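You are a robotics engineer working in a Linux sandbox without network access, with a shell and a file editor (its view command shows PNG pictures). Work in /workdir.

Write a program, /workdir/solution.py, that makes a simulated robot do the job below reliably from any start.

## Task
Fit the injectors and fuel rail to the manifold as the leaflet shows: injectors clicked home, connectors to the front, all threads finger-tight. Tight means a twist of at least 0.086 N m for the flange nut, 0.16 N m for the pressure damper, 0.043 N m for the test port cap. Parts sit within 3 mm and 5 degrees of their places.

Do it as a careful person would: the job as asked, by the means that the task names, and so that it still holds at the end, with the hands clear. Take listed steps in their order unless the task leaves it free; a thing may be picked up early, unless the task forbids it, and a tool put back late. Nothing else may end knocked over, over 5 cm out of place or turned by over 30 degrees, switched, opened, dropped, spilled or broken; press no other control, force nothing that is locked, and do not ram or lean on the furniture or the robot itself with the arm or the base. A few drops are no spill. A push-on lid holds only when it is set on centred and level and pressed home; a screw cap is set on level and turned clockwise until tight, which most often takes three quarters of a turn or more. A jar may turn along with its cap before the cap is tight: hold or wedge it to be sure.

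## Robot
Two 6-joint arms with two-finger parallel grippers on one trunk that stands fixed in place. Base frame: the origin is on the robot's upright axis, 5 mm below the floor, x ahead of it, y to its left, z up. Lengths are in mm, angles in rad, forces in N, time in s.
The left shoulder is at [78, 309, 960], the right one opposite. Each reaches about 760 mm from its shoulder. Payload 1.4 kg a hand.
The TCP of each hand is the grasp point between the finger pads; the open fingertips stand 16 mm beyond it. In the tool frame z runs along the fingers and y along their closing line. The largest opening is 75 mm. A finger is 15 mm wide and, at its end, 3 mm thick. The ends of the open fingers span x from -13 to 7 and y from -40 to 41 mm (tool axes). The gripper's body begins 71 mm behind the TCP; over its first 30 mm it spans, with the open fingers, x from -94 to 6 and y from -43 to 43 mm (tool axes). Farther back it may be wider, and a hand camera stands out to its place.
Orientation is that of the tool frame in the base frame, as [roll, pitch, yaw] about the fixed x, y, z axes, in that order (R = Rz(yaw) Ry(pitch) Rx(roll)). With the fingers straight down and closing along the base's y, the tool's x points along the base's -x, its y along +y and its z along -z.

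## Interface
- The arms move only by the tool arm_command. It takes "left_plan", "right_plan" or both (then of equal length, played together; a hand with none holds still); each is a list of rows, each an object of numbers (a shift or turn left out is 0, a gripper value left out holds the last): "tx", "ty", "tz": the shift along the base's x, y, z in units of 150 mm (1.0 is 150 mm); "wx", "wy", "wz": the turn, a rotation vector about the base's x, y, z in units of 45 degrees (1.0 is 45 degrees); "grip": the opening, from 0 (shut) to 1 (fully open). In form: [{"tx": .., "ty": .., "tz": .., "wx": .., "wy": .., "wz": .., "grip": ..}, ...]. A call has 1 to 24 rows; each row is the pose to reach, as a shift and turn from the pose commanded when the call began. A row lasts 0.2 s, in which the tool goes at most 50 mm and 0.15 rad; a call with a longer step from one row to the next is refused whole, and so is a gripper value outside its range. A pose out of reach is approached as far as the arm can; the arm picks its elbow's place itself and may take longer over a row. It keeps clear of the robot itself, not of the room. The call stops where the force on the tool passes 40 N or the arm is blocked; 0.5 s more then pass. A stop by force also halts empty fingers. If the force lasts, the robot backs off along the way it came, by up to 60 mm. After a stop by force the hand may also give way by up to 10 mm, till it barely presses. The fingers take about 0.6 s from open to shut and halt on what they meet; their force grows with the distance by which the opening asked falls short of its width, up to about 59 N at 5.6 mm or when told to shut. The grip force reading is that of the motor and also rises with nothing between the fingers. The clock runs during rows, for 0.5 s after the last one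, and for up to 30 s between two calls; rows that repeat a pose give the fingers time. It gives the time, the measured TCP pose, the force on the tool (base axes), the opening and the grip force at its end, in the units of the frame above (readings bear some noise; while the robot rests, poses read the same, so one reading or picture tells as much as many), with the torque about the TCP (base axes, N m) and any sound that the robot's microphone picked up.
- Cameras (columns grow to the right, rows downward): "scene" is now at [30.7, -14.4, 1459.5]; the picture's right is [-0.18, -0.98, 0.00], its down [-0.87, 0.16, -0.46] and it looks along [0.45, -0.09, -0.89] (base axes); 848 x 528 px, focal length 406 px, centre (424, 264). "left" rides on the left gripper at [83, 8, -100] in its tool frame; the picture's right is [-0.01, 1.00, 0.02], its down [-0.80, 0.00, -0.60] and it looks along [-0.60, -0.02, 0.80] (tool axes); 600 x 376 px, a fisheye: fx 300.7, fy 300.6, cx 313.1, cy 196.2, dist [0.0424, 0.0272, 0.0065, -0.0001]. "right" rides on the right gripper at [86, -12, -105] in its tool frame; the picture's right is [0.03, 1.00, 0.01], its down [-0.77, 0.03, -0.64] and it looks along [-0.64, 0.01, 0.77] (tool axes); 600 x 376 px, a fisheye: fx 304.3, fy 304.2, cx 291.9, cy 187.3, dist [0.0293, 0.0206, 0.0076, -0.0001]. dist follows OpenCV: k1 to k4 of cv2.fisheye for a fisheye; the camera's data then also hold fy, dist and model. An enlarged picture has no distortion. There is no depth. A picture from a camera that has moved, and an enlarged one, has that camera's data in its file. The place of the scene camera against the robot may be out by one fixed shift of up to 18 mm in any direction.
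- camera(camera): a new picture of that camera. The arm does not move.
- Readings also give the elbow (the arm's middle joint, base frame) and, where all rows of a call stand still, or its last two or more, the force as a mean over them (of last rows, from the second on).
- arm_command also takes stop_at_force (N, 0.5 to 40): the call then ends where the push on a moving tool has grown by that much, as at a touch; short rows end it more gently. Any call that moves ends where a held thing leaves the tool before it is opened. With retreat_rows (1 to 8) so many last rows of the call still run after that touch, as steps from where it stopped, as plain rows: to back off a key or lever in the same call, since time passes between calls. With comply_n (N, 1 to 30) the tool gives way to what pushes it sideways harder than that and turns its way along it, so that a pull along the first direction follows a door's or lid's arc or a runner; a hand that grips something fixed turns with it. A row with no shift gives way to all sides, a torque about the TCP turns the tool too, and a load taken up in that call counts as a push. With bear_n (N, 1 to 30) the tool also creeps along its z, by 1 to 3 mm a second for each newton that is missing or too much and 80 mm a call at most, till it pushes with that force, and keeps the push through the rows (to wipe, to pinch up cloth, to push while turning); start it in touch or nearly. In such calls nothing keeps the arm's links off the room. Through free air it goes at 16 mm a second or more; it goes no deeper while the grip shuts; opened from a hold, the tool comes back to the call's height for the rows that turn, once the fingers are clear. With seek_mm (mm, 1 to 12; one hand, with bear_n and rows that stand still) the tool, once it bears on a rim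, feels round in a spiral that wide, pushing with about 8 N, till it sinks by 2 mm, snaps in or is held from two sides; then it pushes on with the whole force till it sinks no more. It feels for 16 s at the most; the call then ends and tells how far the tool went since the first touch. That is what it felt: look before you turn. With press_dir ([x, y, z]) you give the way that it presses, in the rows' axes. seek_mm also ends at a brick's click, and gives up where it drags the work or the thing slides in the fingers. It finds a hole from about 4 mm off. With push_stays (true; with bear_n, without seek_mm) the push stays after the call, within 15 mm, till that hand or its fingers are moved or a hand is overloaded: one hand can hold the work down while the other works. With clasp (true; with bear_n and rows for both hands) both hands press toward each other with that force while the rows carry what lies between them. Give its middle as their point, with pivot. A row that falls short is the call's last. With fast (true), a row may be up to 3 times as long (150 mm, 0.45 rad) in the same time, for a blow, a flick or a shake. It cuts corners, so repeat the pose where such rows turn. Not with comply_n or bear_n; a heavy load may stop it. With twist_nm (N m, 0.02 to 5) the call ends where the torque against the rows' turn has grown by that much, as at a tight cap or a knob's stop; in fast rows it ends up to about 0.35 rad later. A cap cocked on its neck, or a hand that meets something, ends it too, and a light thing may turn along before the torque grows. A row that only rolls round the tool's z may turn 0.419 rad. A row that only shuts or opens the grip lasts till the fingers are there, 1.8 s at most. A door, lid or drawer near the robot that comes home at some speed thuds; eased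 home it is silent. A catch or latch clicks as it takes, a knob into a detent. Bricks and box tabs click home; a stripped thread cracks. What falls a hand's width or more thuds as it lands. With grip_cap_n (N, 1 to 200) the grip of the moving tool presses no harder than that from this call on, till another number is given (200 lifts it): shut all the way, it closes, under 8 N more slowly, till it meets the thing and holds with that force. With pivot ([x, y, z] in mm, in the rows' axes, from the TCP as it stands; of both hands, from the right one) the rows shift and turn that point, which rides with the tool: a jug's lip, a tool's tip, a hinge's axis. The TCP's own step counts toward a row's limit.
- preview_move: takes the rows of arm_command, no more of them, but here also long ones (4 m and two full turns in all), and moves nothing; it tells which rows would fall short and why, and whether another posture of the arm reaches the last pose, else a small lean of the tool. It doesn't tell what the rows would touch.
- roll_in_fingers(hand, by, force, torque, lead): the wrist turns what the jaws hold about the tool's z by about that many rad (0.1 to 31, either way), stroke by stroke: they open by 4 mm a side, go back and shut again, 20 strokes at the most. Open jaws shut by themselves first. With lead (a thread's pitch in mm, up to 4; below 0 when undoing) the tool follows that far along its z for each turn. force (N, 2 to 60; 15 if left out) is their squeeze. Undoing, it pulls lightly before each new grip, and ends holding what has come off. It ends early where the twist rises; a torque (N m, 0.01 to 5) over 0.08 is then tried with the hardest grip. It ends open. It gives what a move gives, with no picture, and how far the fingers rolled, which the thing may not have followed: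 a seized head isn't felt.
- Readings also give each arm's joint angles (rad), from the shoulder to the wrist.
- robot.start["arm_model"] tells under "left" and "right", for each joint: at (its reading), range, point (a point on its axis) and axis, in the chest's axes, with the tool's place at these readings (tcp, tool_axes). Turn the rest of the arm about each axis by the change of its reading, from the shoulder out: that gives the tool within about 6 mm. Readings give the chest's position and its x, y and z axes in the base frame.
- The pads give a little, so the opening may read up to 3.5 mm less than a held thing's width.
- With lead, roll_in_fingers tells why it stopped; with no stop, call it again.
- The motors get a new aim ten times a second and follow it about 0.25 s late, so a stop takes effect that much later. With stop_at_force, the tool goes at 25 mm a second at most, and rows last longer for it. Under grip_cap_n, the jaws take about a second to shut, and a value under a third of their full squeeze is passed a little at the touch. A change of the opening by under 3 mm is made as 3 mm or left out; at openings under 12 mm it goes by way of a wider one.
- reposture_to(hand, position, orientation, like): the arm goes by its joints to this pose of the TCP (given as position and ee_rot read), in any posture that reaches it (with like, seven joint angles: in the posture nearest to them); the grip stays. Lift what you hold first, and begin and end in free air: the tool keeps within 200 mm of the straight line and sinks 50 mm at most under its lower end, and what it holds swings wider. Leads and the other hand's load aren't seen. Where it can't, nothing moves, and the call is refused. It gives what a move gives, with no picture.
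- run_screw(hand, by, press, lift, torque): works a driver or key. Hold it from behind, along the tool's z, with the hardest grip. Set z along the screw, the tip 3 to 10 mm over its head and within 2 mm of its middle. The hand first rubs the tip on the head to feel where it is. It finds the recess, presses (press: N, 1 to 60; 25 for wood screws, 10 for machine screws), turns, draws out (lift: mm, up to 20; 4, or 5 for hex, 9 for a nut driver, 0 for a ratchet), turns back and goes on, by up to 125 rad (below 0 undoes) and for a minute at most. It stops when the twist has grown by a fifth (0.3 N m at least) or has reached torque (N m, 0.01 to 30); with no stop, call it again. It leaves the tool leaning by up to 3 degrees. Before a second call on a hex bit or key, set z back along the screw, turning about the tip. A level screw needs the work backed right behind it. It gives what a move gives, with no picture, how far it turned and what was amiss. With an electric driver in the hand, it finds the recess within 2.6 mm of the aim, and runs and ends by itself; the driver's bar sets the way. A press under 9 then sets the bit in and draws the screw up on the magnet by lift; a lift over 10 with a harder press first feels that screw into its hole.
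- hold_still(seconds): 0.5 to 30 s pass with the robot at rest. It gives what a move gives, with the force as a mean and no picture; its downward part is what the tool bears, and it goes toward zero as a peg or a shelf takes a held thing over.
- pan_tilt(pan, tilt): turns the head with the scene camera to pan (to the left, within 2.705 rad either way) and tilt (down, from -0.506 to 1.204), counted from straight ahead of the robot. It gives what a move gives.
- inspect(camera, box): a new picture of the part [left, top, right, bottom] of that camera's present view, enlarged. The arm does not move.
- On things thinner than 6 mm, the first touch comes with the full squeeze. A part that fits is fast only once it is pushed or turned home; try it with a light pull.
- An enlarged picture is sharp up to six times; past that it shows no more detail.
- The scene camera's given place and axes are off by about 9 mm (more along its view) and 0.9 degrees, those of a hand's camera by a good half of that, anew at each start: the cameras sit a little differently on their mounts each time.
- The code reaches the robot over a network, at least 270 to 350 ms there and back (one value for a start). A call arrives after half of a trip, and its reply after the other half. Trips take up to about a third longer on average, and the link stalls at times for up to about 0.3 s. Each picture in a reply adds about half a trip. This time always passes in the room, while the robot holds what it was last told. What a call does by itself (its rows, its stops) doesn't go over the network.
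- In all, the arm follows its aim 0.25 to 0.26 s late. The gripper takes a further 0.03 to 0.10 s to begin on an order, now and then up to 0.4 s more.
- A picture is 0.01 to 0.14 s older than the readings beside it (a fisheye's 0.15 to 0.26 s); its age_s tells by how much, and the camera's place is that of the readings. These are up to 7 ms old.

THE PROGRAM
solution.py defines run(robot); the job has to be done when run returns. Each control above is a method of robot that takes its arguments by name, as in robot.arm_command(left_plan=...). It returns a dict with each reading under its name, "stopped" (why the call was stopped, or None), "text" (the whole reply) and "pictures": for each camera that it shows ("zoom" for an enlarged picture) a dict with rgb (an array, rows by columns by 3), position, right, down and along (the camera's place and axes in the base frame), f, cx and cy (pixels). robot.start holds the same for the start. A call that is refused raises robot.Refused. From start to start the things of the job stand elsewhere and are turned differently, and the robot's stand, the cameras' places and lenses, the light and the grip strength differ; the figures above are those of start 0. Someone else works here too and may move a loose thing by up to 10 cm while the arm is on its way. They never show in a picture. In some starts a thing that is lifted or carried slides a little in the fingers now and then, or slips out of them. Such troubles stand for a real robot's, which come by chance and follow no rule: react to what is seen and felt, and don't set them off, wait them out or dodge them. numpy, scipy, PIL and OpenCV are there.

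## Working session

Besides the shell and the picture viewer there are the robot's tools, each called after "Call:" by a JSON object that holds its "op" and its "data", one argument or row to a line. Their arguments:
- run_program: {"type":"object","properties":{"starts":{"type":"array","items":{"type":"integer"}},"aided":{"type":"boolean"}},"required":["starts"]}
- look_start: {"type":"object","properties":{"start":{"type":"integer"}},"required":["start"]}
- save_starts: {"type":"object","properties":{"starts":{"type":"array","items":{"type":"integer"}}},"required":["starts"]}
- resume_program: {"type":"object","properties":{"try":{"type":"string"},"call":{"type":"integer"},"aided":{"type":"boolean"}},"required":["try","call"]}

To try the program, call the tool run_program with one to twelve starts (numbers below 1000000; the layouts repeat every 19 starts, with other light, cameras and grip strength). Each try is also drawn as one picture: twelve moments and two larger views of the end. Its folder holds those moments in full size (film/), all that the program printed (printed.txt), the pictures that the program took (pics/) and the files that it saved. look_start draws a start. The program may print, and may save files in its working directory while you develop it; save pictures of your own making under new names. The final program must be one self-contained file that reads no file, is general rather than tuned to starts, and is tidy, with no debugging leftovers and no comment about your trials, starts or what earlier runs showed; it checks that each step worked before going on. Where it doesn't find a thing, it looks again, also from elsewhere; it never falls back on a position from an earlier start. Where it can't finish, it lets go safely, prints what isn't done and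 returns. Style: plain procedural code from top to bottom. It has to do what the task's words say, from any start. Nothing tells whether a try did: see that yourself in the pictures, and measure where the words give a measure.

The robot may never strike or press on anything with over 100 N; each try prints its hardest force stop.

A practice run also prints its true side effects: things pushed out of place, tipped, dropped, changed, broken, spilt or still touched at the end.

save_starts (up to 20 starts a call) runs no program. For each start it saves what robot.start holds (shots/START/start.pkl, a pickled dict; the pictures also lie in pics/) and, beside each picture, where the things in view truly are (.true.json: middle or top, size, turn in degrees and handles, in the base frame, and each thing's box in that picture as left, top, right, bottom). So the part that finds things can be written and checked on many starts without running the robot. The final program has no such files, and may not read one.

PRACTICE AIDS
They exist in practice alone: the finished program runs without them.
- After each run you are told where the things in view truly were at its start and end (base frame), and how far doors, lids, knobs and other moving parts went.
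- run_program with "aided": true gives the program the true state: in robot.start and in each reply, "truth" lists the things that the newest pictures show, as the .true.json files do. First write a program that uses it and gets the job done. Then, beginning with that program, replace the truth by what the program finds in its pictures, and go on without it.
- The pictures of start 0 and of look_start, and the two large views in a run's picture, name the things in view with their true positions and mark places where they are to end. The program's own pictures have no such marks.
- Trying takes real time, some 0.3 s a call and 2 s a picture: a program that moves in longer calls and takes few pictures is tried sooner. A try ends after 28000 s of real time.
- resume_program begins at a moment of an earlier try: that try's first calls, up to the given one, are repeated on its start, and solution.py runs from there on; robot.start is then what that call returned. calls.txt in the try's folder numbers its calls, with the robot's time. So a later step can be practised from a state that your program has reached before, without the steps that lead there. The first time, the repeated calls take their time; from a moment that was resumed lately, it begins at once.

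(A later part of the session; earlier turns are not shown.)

```bash
cd /workdir && cat src/10_head.py && cat src/70_plan.py
```

```text
"""Fits the seals, injectors, spacers, fuel rail, nuts, cap and damper to the manifold.

Lengths are in mm. Places are given in the bench frame: its origin is on the bench under the middle
of the row of bosses, x points to the back of the manifold, y to the left and z up.
"""
from types import SimpleNamespace

import cv2
import numpy as np
from numpy.linalg import inv, norm
from scipy.sparse import csr_matrix
from scipy.sparse.csgraph import dijkstra
from scipy.spatial import ConvexHull, KDTree
from scipy.spatial.transform import Rotation

DEG = np.pi / 180
UP = np.array([0, 0, 1.0])
SIDE = {'left': 1, 'right': -1}
W = SimpleNamespace()  # all that the program knows of the robot and the bench


class Trouble(Exception):
    """A step that did not work."""


# ---------------------------------------------------------------- frames

def unit(v):
    v = np.asarray(v, float)
    return v / (norm(v, axis=-1, keepdims=True) + 1e-12)


def about(axis, angle):
    """The turn about a coordinate axis by an angle, or by each of an array of angles."""
    i, j = (axis + 1) % 3, (axis + 2) % 3
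    R = np.zeros(np.shape(angle) + (3, 3))
    R[..., axis, axis] = 1
    R[..., i, i] = R[..., j, j] = np.cos(angle)
    R[..., j, i] = np.sin(angle)
    R[..., i, j] = -R[..., j, i]
    return R


def rx(angle):
    return about(0, angle)


def ry(angle):
    return about(1, angle)


def rz(angle):
    return about(2, angle)


def frame(p=(0, 0, 0), R=np.eye(3)):
    T = np.zeros(np.broadcast_shapes(np.shape(p)[:-1], np.shape(R)[:-2]) + (4, 4))
    T[..., :3, :3], T[..., :3, 3], T[..., 3, 3] = R, p, 1
    return T


def apply(T, P):
    """Points carried by a frame, or by each of an array of frames."""
    P = np.asarray(P, float)
    return P @ np.swapaxes(T[..., :3, :3], -1, -2) + (T[..., :3, 3] if P.ndim == 1 else T[..., None, :3, 3])


def twist(x, pivot=np.zeros(3)):
    """The motion that shifts pivot by x[:3] and turns about it by x[3:]."""
    R = Rotation.from_rotvec(x[3:]).as_matrix()
    return frame(pivot + np.asarray(x[:3]) - R @ pivot, R)


def untwist(T, pivot=np.zeros(3)):
    return np.r_[apply(T, pivot) - pivot, Rotation.from_matrix(T[:3, :3]).as_rotvec()]


def gap(A, B):
    """Shift and turn that take frame A to frame B."""
    return untwist(B @ inv(A), A[:3, 3])


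def raised(T, height):
    return frame(UP * height) @ T


def withdrawn(T, by):
    """A tool's frame, moved in the plane between its fingers, halfway between up and back along them."""
    return frame(unit(UP - T[..., :3, 2] - T[..., 2:3, 1] * T[..., :3, 1]) * by) @ T


def lean_of(T):
    return np.arccos(np.clip(T[2, 2], -1, 1)) / DEG


def wrap(angle, period=2 * np.pi):
    return (angle + period / 2) % period - period / 2


def heading(v):
    return np.arctan2(v[1], v[0])


# ---------------------------------------------------------------- choosing grips

AZIMUTHS = np.arange(36) * 10 * DEG
WAYS = rz(AZIMUTHS)[:, :, 0]
TILTS = np.r_[-44:-30:6, -24:16:8, 16:65:4] * DEG
TOOL_AXES = rz(AZIMUTHS) @ ry(-TILTS)[:, None] @ DOWN
# The holds of each kind: how far up the part the fingertips end, how far from the fingers' flat edge its axis runs,
# the opening to come with, and what the hold costs.
HOLDS = {'seal': [(5, 4.5, 33, 0), (6, 4, 28, 0.4)],
         'injector': [(55.5, 4.5, 27, 0), (55.5, 4.5, 21, 0.3)],
         'spacer': [(11, 4.5, 30, 0), (16, 4, 25, 0.4)],
         'nut': [(3.6, 4.5, 27, 0), (3.6, 4, 23, 0.4)],
         'cap': [(5.5, 4.5, 26, 0), (8, 4, 21, 0.4)],
         'damper': [(17, 4.5, 51, 0), (25, 4, 44, 0.6)],
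         'rail': [(18, 4.5 + y, width, (y / 40) ** 2 + price) for y in range(-50, 51, 10) for width, price in ((36, 0), (29, 0.4))]}
GRIPPED = {'seal': (14, 23), 'injector': (10.5, 14.7), 'spacer': (16.3, 19.5), 'nut': (11, 15.2), 'cap': (12.5, 15.5), 'damper': (32.5, 40),
           'rail': (19, 23.5)}  # the openings at which a part is properly held
FORCES = {'seal': 45, 'injector': 200, 'spacer': 40, 'nut': 40, 'cap': 40, 'damper': 200, 'rail': 200}
# What an azimuth costs: a nut is best held by its flats, an injector with its connector toward the camera, the rail only across.
BY_AZIMUTH = {'nut': np.resize([0, 0.5, 1.5, 2.5, 1.5, 0.5], 36), 'injector': np.clip(0.3 + np.cos(AZIMUTHS), 0, 1),
              'rail': np.where(np.arange(36) % 18 == 9, 0, np.inf)}
HOVER = {'seal': 8, 'injector': 23, 'spacer': 45, 'rail': 20, 'nut': 14, 'cap': 13, 'damper': 14}  # how far over its place a part is lined up
THREADS = {'nut': (1.25, 0.15), 'cap': (1.0, 0.11), 'damper': (1.5, 0.22)}  # pitch, and the twist that tells of the seat
# Where along its axis a part can be pinched, and its radius there.
WAISTS = {'seal': [(3, 11), (9, 11)], 'injector': [(27, 10.6), (60, 7)], 'spacer': [(3, 9.4), (12.5, 9.4), (22, 9.4)], 'nut': [(1.5, 8.6), (8, 7.4)],
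          'cap': [(3, 7.4), (13, 7.4)], 'damper': [(5, 11.9), (22, 19.6), (32, 19)], 'rail': [(24.5, 11)]}
OPEN_BENCH = grid_of_frames((-150, -100, -50, 5, 60), np.arange(-440, 441, 40), [0])


def grips(kind):
    """The tool's frames in a part's frame, by hold, tilt and azimuth."""
    frames = np.array([frame(-TOOL_AXES @ (7 - edge, 0, PAD[2]), TOOL_AXES) for _, edge, _, _ in HOLDS[kind]])
    frames[..., 2, 3] += np.array(HOLDS[kind])[:, :1, None] - apply(frames, [(7, 0, 16), (-3, 0, 16)])[..., 2].min(-1)
    return frames


def pose_costs(T, kind, width, things, lift, least=-1.5):
    """For each hand, the cost of the poses T, which it comes to from above and lifts straight up from, with at least so much room."""
    ways = [(T, width), (raised(T, lift), width), (withdrawn(T, 14), width), (withdrawn(T, 35), width), (T, min(width, GRIPPED[kind][0] + 2))]
    lean, tilt = np.arcsin(np.clip(T[..., 2, 1], -1, 1)), np.arccos(np.clip(-T[..., 2, 2], -1, 1))
    cost = np.array([np.max([strain(hand, way) for way, _ in ways[:4]], axis=0) + (0 if hand in W.hands else np.inf) for hand in SIDE])
    most = 1.4 if kind == 'rail' else 0.5
    cost += np.where(abs(lean) < most, 2 * (lean / most) ** 2 + tilt ** 2 + (tilt > 0.93), np.inf)
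    for way, opened in ways if things is not None else []:
        reached, room = (cost < np.inf).any(0), np.zeros(cost.shape)
        room[:, reached] = clearance(hand_points(opened), way[reached], things)
        for k, hand in enumerate(SIDE):
            room[k, reached] = np.minimum(room[k, reached], clearance(WRIST, wrist_frame(hand, way[reached]), things))
        cost += np.where(room > least, np.maximum(0, 1 - room / 4) ** 2 / 2 + np.maximum(0, -room), np.inf)
    return cost


def grip_costs(kind, T, things, lift=25):
    """The costs of holding a part at T among things, by hand, hold, tilt and azimuth."""
    extra = BY_AZIMUTH.get(kind, np.zeros(36))
    cost = np.zeros((2, len(HOLDS[kind])) + TOOL_AXES.shape[:2]) + extra
    for k, (G, (_, _, width, price)) in enumerate(zip(grips(kind), HOLDS[kind])):
        cost[:, k][..., extra < np.inf] += pose_costs(T @ G[:, extra < np.inf], kind, width, things, lift) + price
    return cost


def stroke_costs(kind, seat, things):
    """The costs of clockwise strokes of a third and of half a turn, by the grip that they begin with."""
    cost = grip_costs(kind, seat, things, 22) - BY_AZIMUTH.get(kind, 0)
    return np.array([np.max([np.roll(cost, k, -1) for k in range(steps + 1)], axis=0) + 18 / steps - 1 for steps in (12, 18)])


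def goal_costs(kind, goal, things):
    """The costs of the grips with which a part is fitted."""
    return stroke_costs(kind, goal, things).min(0) if kind in THREADS else grip_costs(kind, goal, things, max(22, HOVER[kind] + 10))


def best_carry(part, source, target, place, onward):
    """The cheapest grip that suits both ends of a carry; onward is the further cost of each turn about its axis that the part may arrive with."""
    total = np.array([source + np.roll(target, -turn, -1) + onward[turn] for turn in range(36)])
    turn, hand, hold, tilt, azimuth = np.unravel_index(total.argmin(), total.shape)
    return SimpleNamespace(part=part, cost=total.min(), hand=list(SIDE)[hand], grip=grips(part.kind)[hold, tilt, azimuth],
                           width=HOLDS[part.kind][hold][2], place=place @ frame(R=rz(AZIMUTHS[turn])), final=False, pinch=False, nudged=None)


def resting_places(part, things):
    """Where a part can be put down, to be taken again with another grip."""
    if part.kind == 'rail':
        return [frame(RAIL_STAND)]
    if part.kind == 'injector':
        places = [(x, y, 5) for x, y in RACK_HOLES] + [(0, y, INJECTOR_HOME + 1) for y in BOSSES]
        others = [other.T[:3, 3] for other in W.parts if other.kind == 'injector' and other is not part and other.T is not None]
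        return [frame(place) for place in places if all(norm(other - place) > 20 for other in others)]
    return list(OPEN_BENCH[room_beside(part.kind, OPEN_BENCH, things) > 18])


def room_beside(kind, T, things):
    """The room that things and the edge leave a part on the bench, at each of the poses T."""
    posts = np.array(POSTS[kind])[:, :4]
    inward = apply(T, posts[:, :3])[..., 0].min(-1) - BENCH_EDGE - 10
    return np.minimum(inward, clearance(posts, frame(UP * 60, np.diag([1, 1, 0])) @ T, things + (0, 0, 0, 0, 0, 60)))


def free_turns(kind, place, things):
    """No cost for each turn about its axis with which a part has room at a place, an infinite one for the others."""
    if kind != 'injector':
        return np.where((AZIMUTHS == 0) | (kind != 'rail'), 0, np.inf)
    return np.where(clearance(np.array([(22, 0, 47, 9.0)]), place @ frame(R=rz(AZIMUTHS)), things) > 2, 0, np.inf)


def shunning(part, T):
    """The further cost of the poses T for being like those in which a part has been tried in vain."""
    return sum(2 * (np.einsum('...ij,ij', T[..., :3, :3], tried[:3, :3]) > 2.8) for tried in part.shunned)


def plan_carry(part, goal, target, straight=True):
    """The first carry of the cheapest way of a part to its goal, where its grips cost target: straight there, or by a resting place."""
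    kind, things = part.kind, obstacles([part])
    source = grip_costs(kind, part.T, things)
    cramped = on_bench(part) and source.min() > grip_costs(kind, part.T, things[:0]).min() + 2
    source += shunning(part, part.T @ grips(kind))
    keeps_turn = kind in ('injector', 'rail') or nearly_at(kind, part.T, goal)
    turns = wrap(AZIMUTHS - heading((inv(goal) @ squared(kind, part.T, goal))[:3, 0]))
    arrival = np.where(straight & (abs(turns) < (5.1 * DEG if keeps_turn else np.inf)), 0, np.inf)
    best = best_carry(part, source, target, goal, arrival)
    best.final = True
    ending = target if kind == 'injector' else target.min(-1, keepdims=True)

    def by_way_of(place, among):
        there = grip_costs(kind, place, among)
        onward = np.array([(np.roll(there, -turn, -1) + ending).min() for turn in range(36)])
        return best_carry(part, source, there, place, np.minimum(onward, 12) + 1.5 + free_turns(kind, place, things))

    if best.cost > source.min() + target.min() + 1.8:
        for least, place in sorted(((by_way_of(place, None).cost, place) for place in resting_places(part, things)), key=lambda entry: entry[0])[:14]:
            if least + 0.2 < best.cost:
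                best = min(best, by_way_of(place, things), key=lambda carry: carry.cost)
    best.cramped = cramped
    return best


def best_pinches(part, things, waist, tilts, endwise=False):
    """Each hand's cheapest pinch of a part across a waist or by its ends, with its tilt in a range; the hand may lean sideways too."""
    point, width, square = apply(part.T, UP * waist[0]), 2 * waist[1] + 7, part.kind == 'rail'
    lean = 0.9 if square else 0.49
    low, high = np.array([(-np.pi, -lean, tilts[0], 2, 3), (np.pi, lean, tilts[1], 6, 9)])  # azimuth, lean, tilt, and the bite from edge and tip
    X = W.random.uniform(low, high, (20000, 5))
    for scatter in (0.04, 0.02, 0.01, 0):
        T = frame(point, rz(X[:, 0]) @ rx(X[:, 1]) @ ry(-X[:, 2]) @ DOWN) @ frame(np.c_[X[:, 3] - 7, 0 * X[:, 3], X[:, 4] - 16])
        closing = abs(T[:, :3, 1] @ part.T[:3, :3])
        suited = closing[:, ::2].max(1) > 0.995 if square else closing[:, 2] > 0.99 if endwise else closing[:, 2] < (1 if part.T[2, 2] > 0.9 else 0.12)
        X, T = X[suited][:2000], T[suited][:2000]
        fingers = apply(inv(part.T) @ T, hand_points(width)[:330 if square else 120, :3])
        own = np.min([(fingers @ planes[:, :3].T + planes[:, 3]).max(-1).min(-1) for planes, _, _ in SHAPES[part.kind]['solids']], axis=0)
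        cost = pose_costs(T, part.kind, width, things, 25, -8) + 5 / X[:, 3] + 10 / X[:, 4] + np.maximum(0, 2 - own) + shunning(part, T)
        kept = X[np.argsort(cost)[:, :10].ravel()]
        X = np.r_[kept, np.clip(np.repeat(kept, 30, 0) + W.random.normal(size=(600, 5)) * scatter * (3, 2, 2, 30, 40), low, high)]
    return [SimpleNamespace(part=part, cost=costs.min(), hand=hand, grip=inv(part.T) @ T[costs.argmin()], width=width, final=False, pinch=True, nudged=None)
            for hand, costs in zip(SIDE, cost) if costs.min() < np.inf]


def landings(carry, things, hinge, leans):
    """Random poses on the open bench for a pinched part, rolled about a hinge to each of some leans (or not, for nan), and their costs."""
    part, hinge = carry.part, unit(hinge * (1, 1, 0))
    rolls = np.nan_to_num(leans * DEG - np.arctan2(np.cross(UP, part.T[:3, 2]) @ hinge, part.T[2, 2]))
    R = rz(W.random.choice(AZIMUTHS, len(leans))) @ Rotation.from_rotvec(np.outer(rolls, hinge)).as_matrix() @ part.T[:3, :3]
    poses = grounded(part.kind, W.random.choice(OPEN_BENCH, len(leans)) @ frame(-R[:, :, 2] * SIZES[part.kind][1] / 2, R))
    cost = pose_costs(poses @ carry.grip, part.kind, carry.width, things, 25, -4)[list(SIDE).index(carry.hand)]
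    return poses, cost + np.where(room_beside(part.kind, poses, things) > 18, norm(poses[:, :3, 3] - part.T[:3, 3], axis=1) / 300, np.inf)


def land_round(carry, things):
    """Gives the pinch of a round part the place where it ends, with the part rolled toward upright if that can be done."""
    part, lean = carry.part, lean_of(carry.part.T)
    rolls = lean > 20 and part.kind != 'injector' and abs(carry.grip[2, 1]) < 0.9
    leans = W.random.choice([np.nan] * 2 + ([0, 0, 12, -12, 24, -24, 90, -90, 105, -105] if rolls else []), 1500)
    poses, cost = landings(carry, things, (part.T @ carry.grip)[:3, 1], leans)
    leans = abs(np.nan_to_num(leans, nan=lean))
    cost += np.minimum(leans, 30) / 8 + (leans > 20) * np.maximum(0, -poses[:, 0, 3] / 50)
    onward = leans / 9 * (leans > 30)
    for k in np.flatnonzero((abs(leans - 80) < 50) & (cost < cost.min() + 2.5))[:30]:
        onward[k] = min(onward[k], 2 + grip_costs(part.kind, poses[k], things).min())
    carry.place, carry.cost = poses[np.argmin(cost + onward)], carry.cost + np.min(cost + onward)
    return carry


def land_rail(carry, things, target):
    """Gives the pinch of the rail the place where it ends: about upright or, from upside down, on its side. Its grips at its goal cost target."""
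    leans = W.random.choice([0, 12, -12, -22] + [-120] * int(lean_of(carry.part.T) > 135), 8000)
    poses, cost = landings(carry, things, carry.part.T[:3, 1], leans)
    cost, onward = cost + np.minimum(abs(leans), 50) / 8, 12 - poses[:, 1, 1]
    for k in np.argsort(cost)[:30]:
        onward[k] = min(onward[k], 1 + (grip_costs('rail', poses[k] @ frame(R=ry(-leans[k] * DEG)), None) + target).min())
    carry.place, carry.cost = poses[np.argmin(cost + onward)], carry.cost + np.min(cost + onward)
    return carry


def plan_shifts(part, target):
    """The carries that take a part by a pinch from a cramped place, or from a pose that no proper grip suits."""
    things, waists, upward = obstacles([part]), WAISTS[part.kind], part.T[2, 2]
    if part.kind == 'rail':
        return [land_rail(carry, things, target) for tilts in ((-0.3, 0.1), (0, 0.3), (0.2, 0.6)) for carry in best_pinches(part, things, waists[0], tilts)]
    pinches = [carry for waist in (waists[-1:] if upward > 0.9 else waists[:1] if upward < -0.9 else waists)
               for tilts in ([(-0.8, 1.1)] if upward > 0.9 or part.kind == 'injector' else [(-0.8, -0.5), (-0.5, 0.85), (0.85, 1.1)])
               for carry in best_pinches(part, things, waist, tilts)]
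    if abs(upward) < 0.4 and part.kind != 'injector':
        pinches += best_pinches(part, things, [SIZES[part.kind][1] / 2] * 2, (-0.8, 1.1), True)
    return [land_round(carry, things) for carry in pinches]


def slides(part, shifts, things, slack):
    """Whether a part has about as much room as it needs, or as it has now, after each of some shifts across the bench."""
    return room_beside(part.kind, frame(shifts) @ part.T, things) > min(0, room_beside(part.kind, part.T, things)) - slack


def way_out(part):
    """The point, straight across the bench from a cramped part, that is the least trouble to push it to and take it from."""
    things, here, shifts = obstacles([part]), middle_of(part) * (1, 1, 0), np.arange(20, 201, 20)[:, None, None] * WAYS
    like, best = part.kind if lean_of(part.T) < 20 else 'seal', (np.inf, here)
    for end in here + shifts[np.logical_and.accumulate(slides(part, shifts, things, 1))]:
        far = norm(end - here) / 40
        if far + grip_costs(like, frame(end), None).min() < best[0] and pushes(part, end, 0.6):
            best = min(best, (far + grip_costs(like, frame(end), things).min(), end), key=lambda entry: entry[0])
    return best[1]


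def pushes(part, end, least=0.3):
    """The poses at which an injector begins and ends each of the pushes that take a part toward a point, the straightest first."""
    things, middle, P = obstacles([part]), middle_of(part), apply(part.T, SHAPES[part.kind]['edges'][:, 0])
    aim, behind = WAYS @ unit((end - middle) * (1, 1, 0)), (WAYS @ (middle - P).T).max(1, keepdims=True) + 8
    starts = frame(np.r_[middle[:2], max(0.85 * middle[2], P[:, 2].max() - 16)] - WAYS * behind)
    free = (clearance(np.array([(0, 0, 3, 5), (0, 0, 30, 13.0)]), starts, things) > 0) & slides(part, 25 * WAYS, things, 3)
    return [(starts[k], frame(30 * WAYS[k]) @ starts[k]) for k in np.argsort(-aim) if free[k] and aim[k] > least]


def plan_nudges(part):
    """The carries of an injector whose nozzle, reaching deeper than the fingers do, is to push a part out of a corner."""
    things, end = obstacles([part]), way_out(part)
    pushers = [other for other in W.parts if other.kind == 'injector' and other is not part and other.T is not None and not other.home]
    for start, stop in pushes(part, end)[:3]:
        target, turns = (np.maximum(costs('injector', start, things), costs('injector', stop, things)) for costs in (grip_costs, free_turns))
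        last = grip_costs('injector', frame((end - middle_of(part)) * (1, 1, 0)) @ start, things).min(-1, keepdims=True)
        for pusher in pushers:
            carry = best_carry(pusher, grip_costs('injector', pusher.T, obstacles([pusher])), np.maximum(target, last), start, turns + 4)
            carry.nudged, carry.end = part, end
            yield carry


def plan_next(parts, goal, straight):
    """The next carry that takes one of some parts, those on the left first, toward a goal or, unless it is to go there straight, into the open."""
    def cheapest(carries):
        return min(carries, key=lambda carry: carry.cost)

    there = [part for part in parts if norm(part.T[:2, 3] - goal[:2, 3]) < 25]
    target = goal_costs(parts[0].kind, goal, obstacles(parts))
    carry = min((plan_carry(part, goal, target, straight) for part in there or parts), key=lambda carry: carry.cost - carry.part.T[1, 3] / 100)
    part = carry.part
    if carry.cramped or carry.cost > 12:
        carry = cheapest([carry, *plan_shifts(part, target)])
    if on_bench(part) and part.kind != 'rail' and carry.cost > (12 if lean_of(part.T) < 20 else 18):
        carry = cheapest([carry, *plan_nudges(part)])
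    DEBUG('carry', carry)
    if carry.cost > 27:
        raise Trouble(f'there is no grip for the {part.kind}')
    return carry
```

```bash
cd /workdir && ls runs/068_start145 runs/068_start145/pics runs/068_start145/film; cat runs/068_start145/calls.txt | cut -c1-160 | tail -45
```

```text
runs/068_start145:
calls.txt
ck_end.pkl
film
film.png
log.txt
o038_locate_cap.jpg
pics
printed.txt
s_end.jpg
solution.py

runs/068_start145/film:
00_0s.png
01_28s.png
02_55s.png
03_75s.png
04_105s.png
05_133s.png
06_168s.png
07_238s.png
08_300s.png
09_355s.png
10_451s.png
11_536s.png

runs/068_start145/pics:
269_zoom.json
269_zoom.png
271_zoom.json
271_zoom.png
272_zoom.json
272_zoom.png
273_zoom.json
273_zoom.png
274_zoom.json
274_zoom.png
275_zoom.json
275_zoom.png
279_left.json
279_left.png
280_zoom.json
280_zoom.png
283_left.json
283_left.png
285_left.json
285_left.png
290_left.json
290_left.png
301_right.json
301_right.png
302_zoom.json
302_zoom.png
307_left.json
307_left.png
308_zoom.json
308_zoom.png
310_zoom.json
310_zoom.png
224 433.6 s arm_command
225 450.9 s arm_command
226 452.5 s arm_command
227 453.8 s arm_command
228 454.9 s arm_command
229 455.2 s camera
230 455.9 s inspect
231 461.1 s arm_command
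232 461.4 s inspect
233 463.5 s inspect
234 465.2 s inspect
235 466.9 s inspect
236 468.5 s inspect
237 478.0 s arm_command
238 479.4 s arm_command
239 479.8 s camera
240 480.6 s inspect
241 482.2 s arm_command
242 486.8 s arm_command
243 487.2 s camera
244 488.9 s arm_command
245 489.2 s camera
246 490.9 s arm_command
247 492.0 s arm_command
248 493.0 s arm_command
249 494.1 s arm_command
250 494.4 s camera
251 495.9 s arm_command
252 497.1 s arm_command
253 498.7 s arm_command
254 500.0 s arm_command
255 501.4 s arm_command
256 507.4 s arm_command
257 513.5 s arm_command
258 515.2 s arm_command
259 517.4 s arm_command
260 517.7 s camera
261 518.5 s inspect
262 525.4 s arm_command
263 527.1 s arm_command
264 532.1 s arm_command
265 533.5 s arm_command
266 533.8 s camera
267 534.6 s inspect
268 535.6 s inspect
```

```bash
cd /workdir && python - <<'E'
from PIL import Image
import glob
fs=['runs/068_start145/o038_locate_cap.jpg','runs/068_start145/pics/279_left.png','runs/068_start145/pics/283_left.png','runs/068_start145/pics/290_left.png','runs/068_start145/pics/302_zoom.png','runs/068_start145/pics/308_zoom.png']
S=Image.new('RGB',(1800,900))
for k,f in enumerate(fs):
    im=Image.open(f).convert('RGB'); im.thumbnail((600,450)); S.paste(im,((k%3)*600,(k//3)*450))
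S.save('pics/v.png')
E
grep -n "cap" runs/067_start145/log.txt | cut -c1-200 | head -30; for s in 12 31 50 69 88 126 240; do echo == $s; grep -n -A12 "PLAN cap" runs/067_start$s/log.txt | grep -E "PLAN|shut|TROUBLE|Trouble" | cut -c1-190 | head -8; done
```

```text
1:  [53] identify cap o1 score=0.59 q=0.59 share=0.38 [154.19  20.67  -0.15] axis [-0.  0.  1.]
13:  [71] identify cap o13 score=0.66 q=0.67 share=1.00 [154.49  20.87  -0.11] axis [0. 0. 1.]
32:[77] cap [154.49  20.87  -0.11] 0 yaw 0 TRUE [155.13  21.77] foot 0 yaw 50
113:[236] PLAN cap [154.49  20.87  -0.11] -> [ 59.99 319.99   0.01] left cost 9.12 width 21.8 tilts 36 36 az -4 26 SHIFT real 524
114:  [240] locate cap o38 q=0.70 n=207 [ 0.99  0.2   0.25 -0.15  0.08  0.  ] [155.49  21.07   0.14]
116:Trouble: the fingers did not get a proper hold of the cap
117:[248] TROUBLE the fingers did not get a proper hold of the cap ['fetch_early:2019', 'bring:1959', 'take_hold:1728']
158:Trouble: the cap is not where it was left
159:[352] TROUBLE the cap is not where it was left ['fetch_early:2019', 'bring:1961', 'nudge:1928', 'find_again:1877', 'lose:1629']
168:  [388] identify cap o56 score=0.67 q=0.68 share=1.00 [183.94 -53.46  -0.07] axis [0. 0. 1.]
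169:[388] PLAN cap [183.94 -53.46  -0.07] -> [  0.  130.  137.9] left cost inf width 26 tilts 44 44 az -0 0 final real 907
170:Trouble: there is no grip for the cap
171:[388] TROUBLE there is no grip for the cap ['fetch_early:2019', 'bring:1953', 'plan_next:1621']
173:Not fitted: injector, injector, injector, injector, spacer, spacer, rail, nut, nut, cap, damper
== 12
120:[255] PLAN cap [155.14  20.79   0.02] -> [ 60. 320.   0.] left cost 10.17 width 21.8 tilts 36 36 az -3 27 SHIFT real 541
122-[266] shut pad [153.72  19.59  12.9 ] F [-1.37  0.76  1.2 ] tq [ 0.05 -0.01  0.01] w 13.2 g 23.8
126-[279] PLAN injector [ 42.04 245.39   5.03] -> [120.87 -96.98  21.36] left cost 9.52 width 27 tilts 56 56 az -5 -60 NUDGE real 599
128-[288] shut pad [ 42.65 244.5   67.49] F [-0.79  0.23  1.2 ] tq [-0.02  0.05 -0.02] w 12.2 g 54.8
== 31
165:[364] PLAN cap [191.45  85.53  -0.44] -> [ 59.99 319.99   0.01] left cost 5.17 width 21.8 tilts 45 45 az -49 -19 SHIFT real 816
168-[374] shut pad [195.55  85.68   8.92] F [ 0.84  0.96 -0.2 ] tq [-0.01 -0.03 -0.02] w 13.9 g 21.6
172-[388] PLAN injector [  0.26 132.19  42.63] -> [129.05 -96.89  21.04] right cost 7.42 width 27 tilts 52 52 az 29 50 NUDGE real 871
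175-[400] shut pad [ -3.   134.53 105.67] F [-2.02 -2.71  0.1 ] tq [ 0.05  0.   -0.03] w 12.5 g 55.1
== 50
115:[234] PLAN cap [153.64  21.15  -0.26] -> [ 60.   319.99   0.01] left cost 9.68 width 21.8 tilts 35 35 az -4 26 SHIFT real 475
117-[247] shut pad [154.12  20.74  13.59] F [-4.35  1.19  0.3 ] tq [ 0.04 -0.05  0.01] w 13.7 g 21.1
121-[260] PLAN injector [ 42.27 245.56   5.02] -> [119.6  -96.81  20.57] left cost 9.53 width 27 tilts 56 56 az -15 -60 NUDGE real 549
124-[269] shut pad [ 42.64 244.54  67.49] F [-0.68  0.43 -0.4 ] tq [-0.02 -0.04 -0.04] w 12.5 g 55.3
== 69
135:[267] PLAN cap [155.23  20.9    0.18] -> [ 60.   319.99   0.01] left cost 9.31 width 21.8 tilts 36 36 az -5 25 SHIFT real 642
137-[277] shut pad [155.31  19.06  13.83] F [ 3.77 -0.83  2.3 ] tq [ 0.04  0.06 -0.04] w 13.9 g 21.3
141-[290] PLAN injector [ 42.19 245.48   5.02] -> [120.07 -97.36  20.84] left cost 9.58 width 27 tilts 56 56 az -6 -60 NUDGE real 703
143-[301] shut pad [ 43.05 244.57  66.32] F [ 0.91  0.27 -0.7 ] tq [-0.01 -0.04  0.03] w 12.2 g 55.3
== 88
== 126
127:[265] PLAN cap [154.27  21.23  -0.43] -> [ 60.01 319.99   0.01] left cost 9.20 width 21.8 tilts 35 35 az -5 25 SHIFT real 543
129-[276] shut pad [153.95  20.44  12.33] F [ 2.47 -0.89  2.1 ] tq [ 0.06  0.07 -0.01] w 13.7 g 21.8
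133-[289] PLAN injector [ 41.93 245.3    5.01] -> [120.59 -97.06  20.81] left cost 9.33 width 27 tilts 56 56 az -5 -60 NUDGE real 605
135-[298] shut pad [ 44.82 245.04  66.81] F [-0.7   0.03  0.5 ] tq [-0.01 -0.03  0.01] w 12.1 g 55.3
== 240
113:[218] PLAN cap [154.3   20.77   0.06] -> [ 59.99 319.99   0.01] left cost 8.86 width 21.8 tilts 36 36 az -5 25 SHIFT real 470
116-[228] shut pad [152.85  20.77  14.24] F [-1.12 -0.35  0.4 ] tq [ 0.04 -0.01 -0.01] w 0.0 g 9.3
117-Trouble: the fingers did not get a proper hold of the cap
118-[230] TROUBLE the fingers did not get a proper hold of the cap ['fetch_early:2019', 'bring:1959', 'take_hold:1728']
119-[230] PLAN injector [ 42.09 245.44   5.02] -> [148.91   7.49   6.73] left cost 6.12 width 27 tilts 40 40 az -5 -10 NUDGE real 509
122-[240] shut pad [ 42.97 246.81  67.35] F [-0.21 -0.19  0.4 ] tq [-0.02  0.   -0.01] w 12.5 g 54.8
177:[387] PLAN cap [199.54  15.55   7.73] -> [-150.48  199.83    0.47] left cost 9.56 width 21.8 tilts 52 37 az -70 -265 SHIFT real 846
180-[395] shut pad [192.73  29.17   6.84] F [ 4.6 -0.2 -0.4] tq [0.04 0.06 0.05] w 13.5 g 22.4
```

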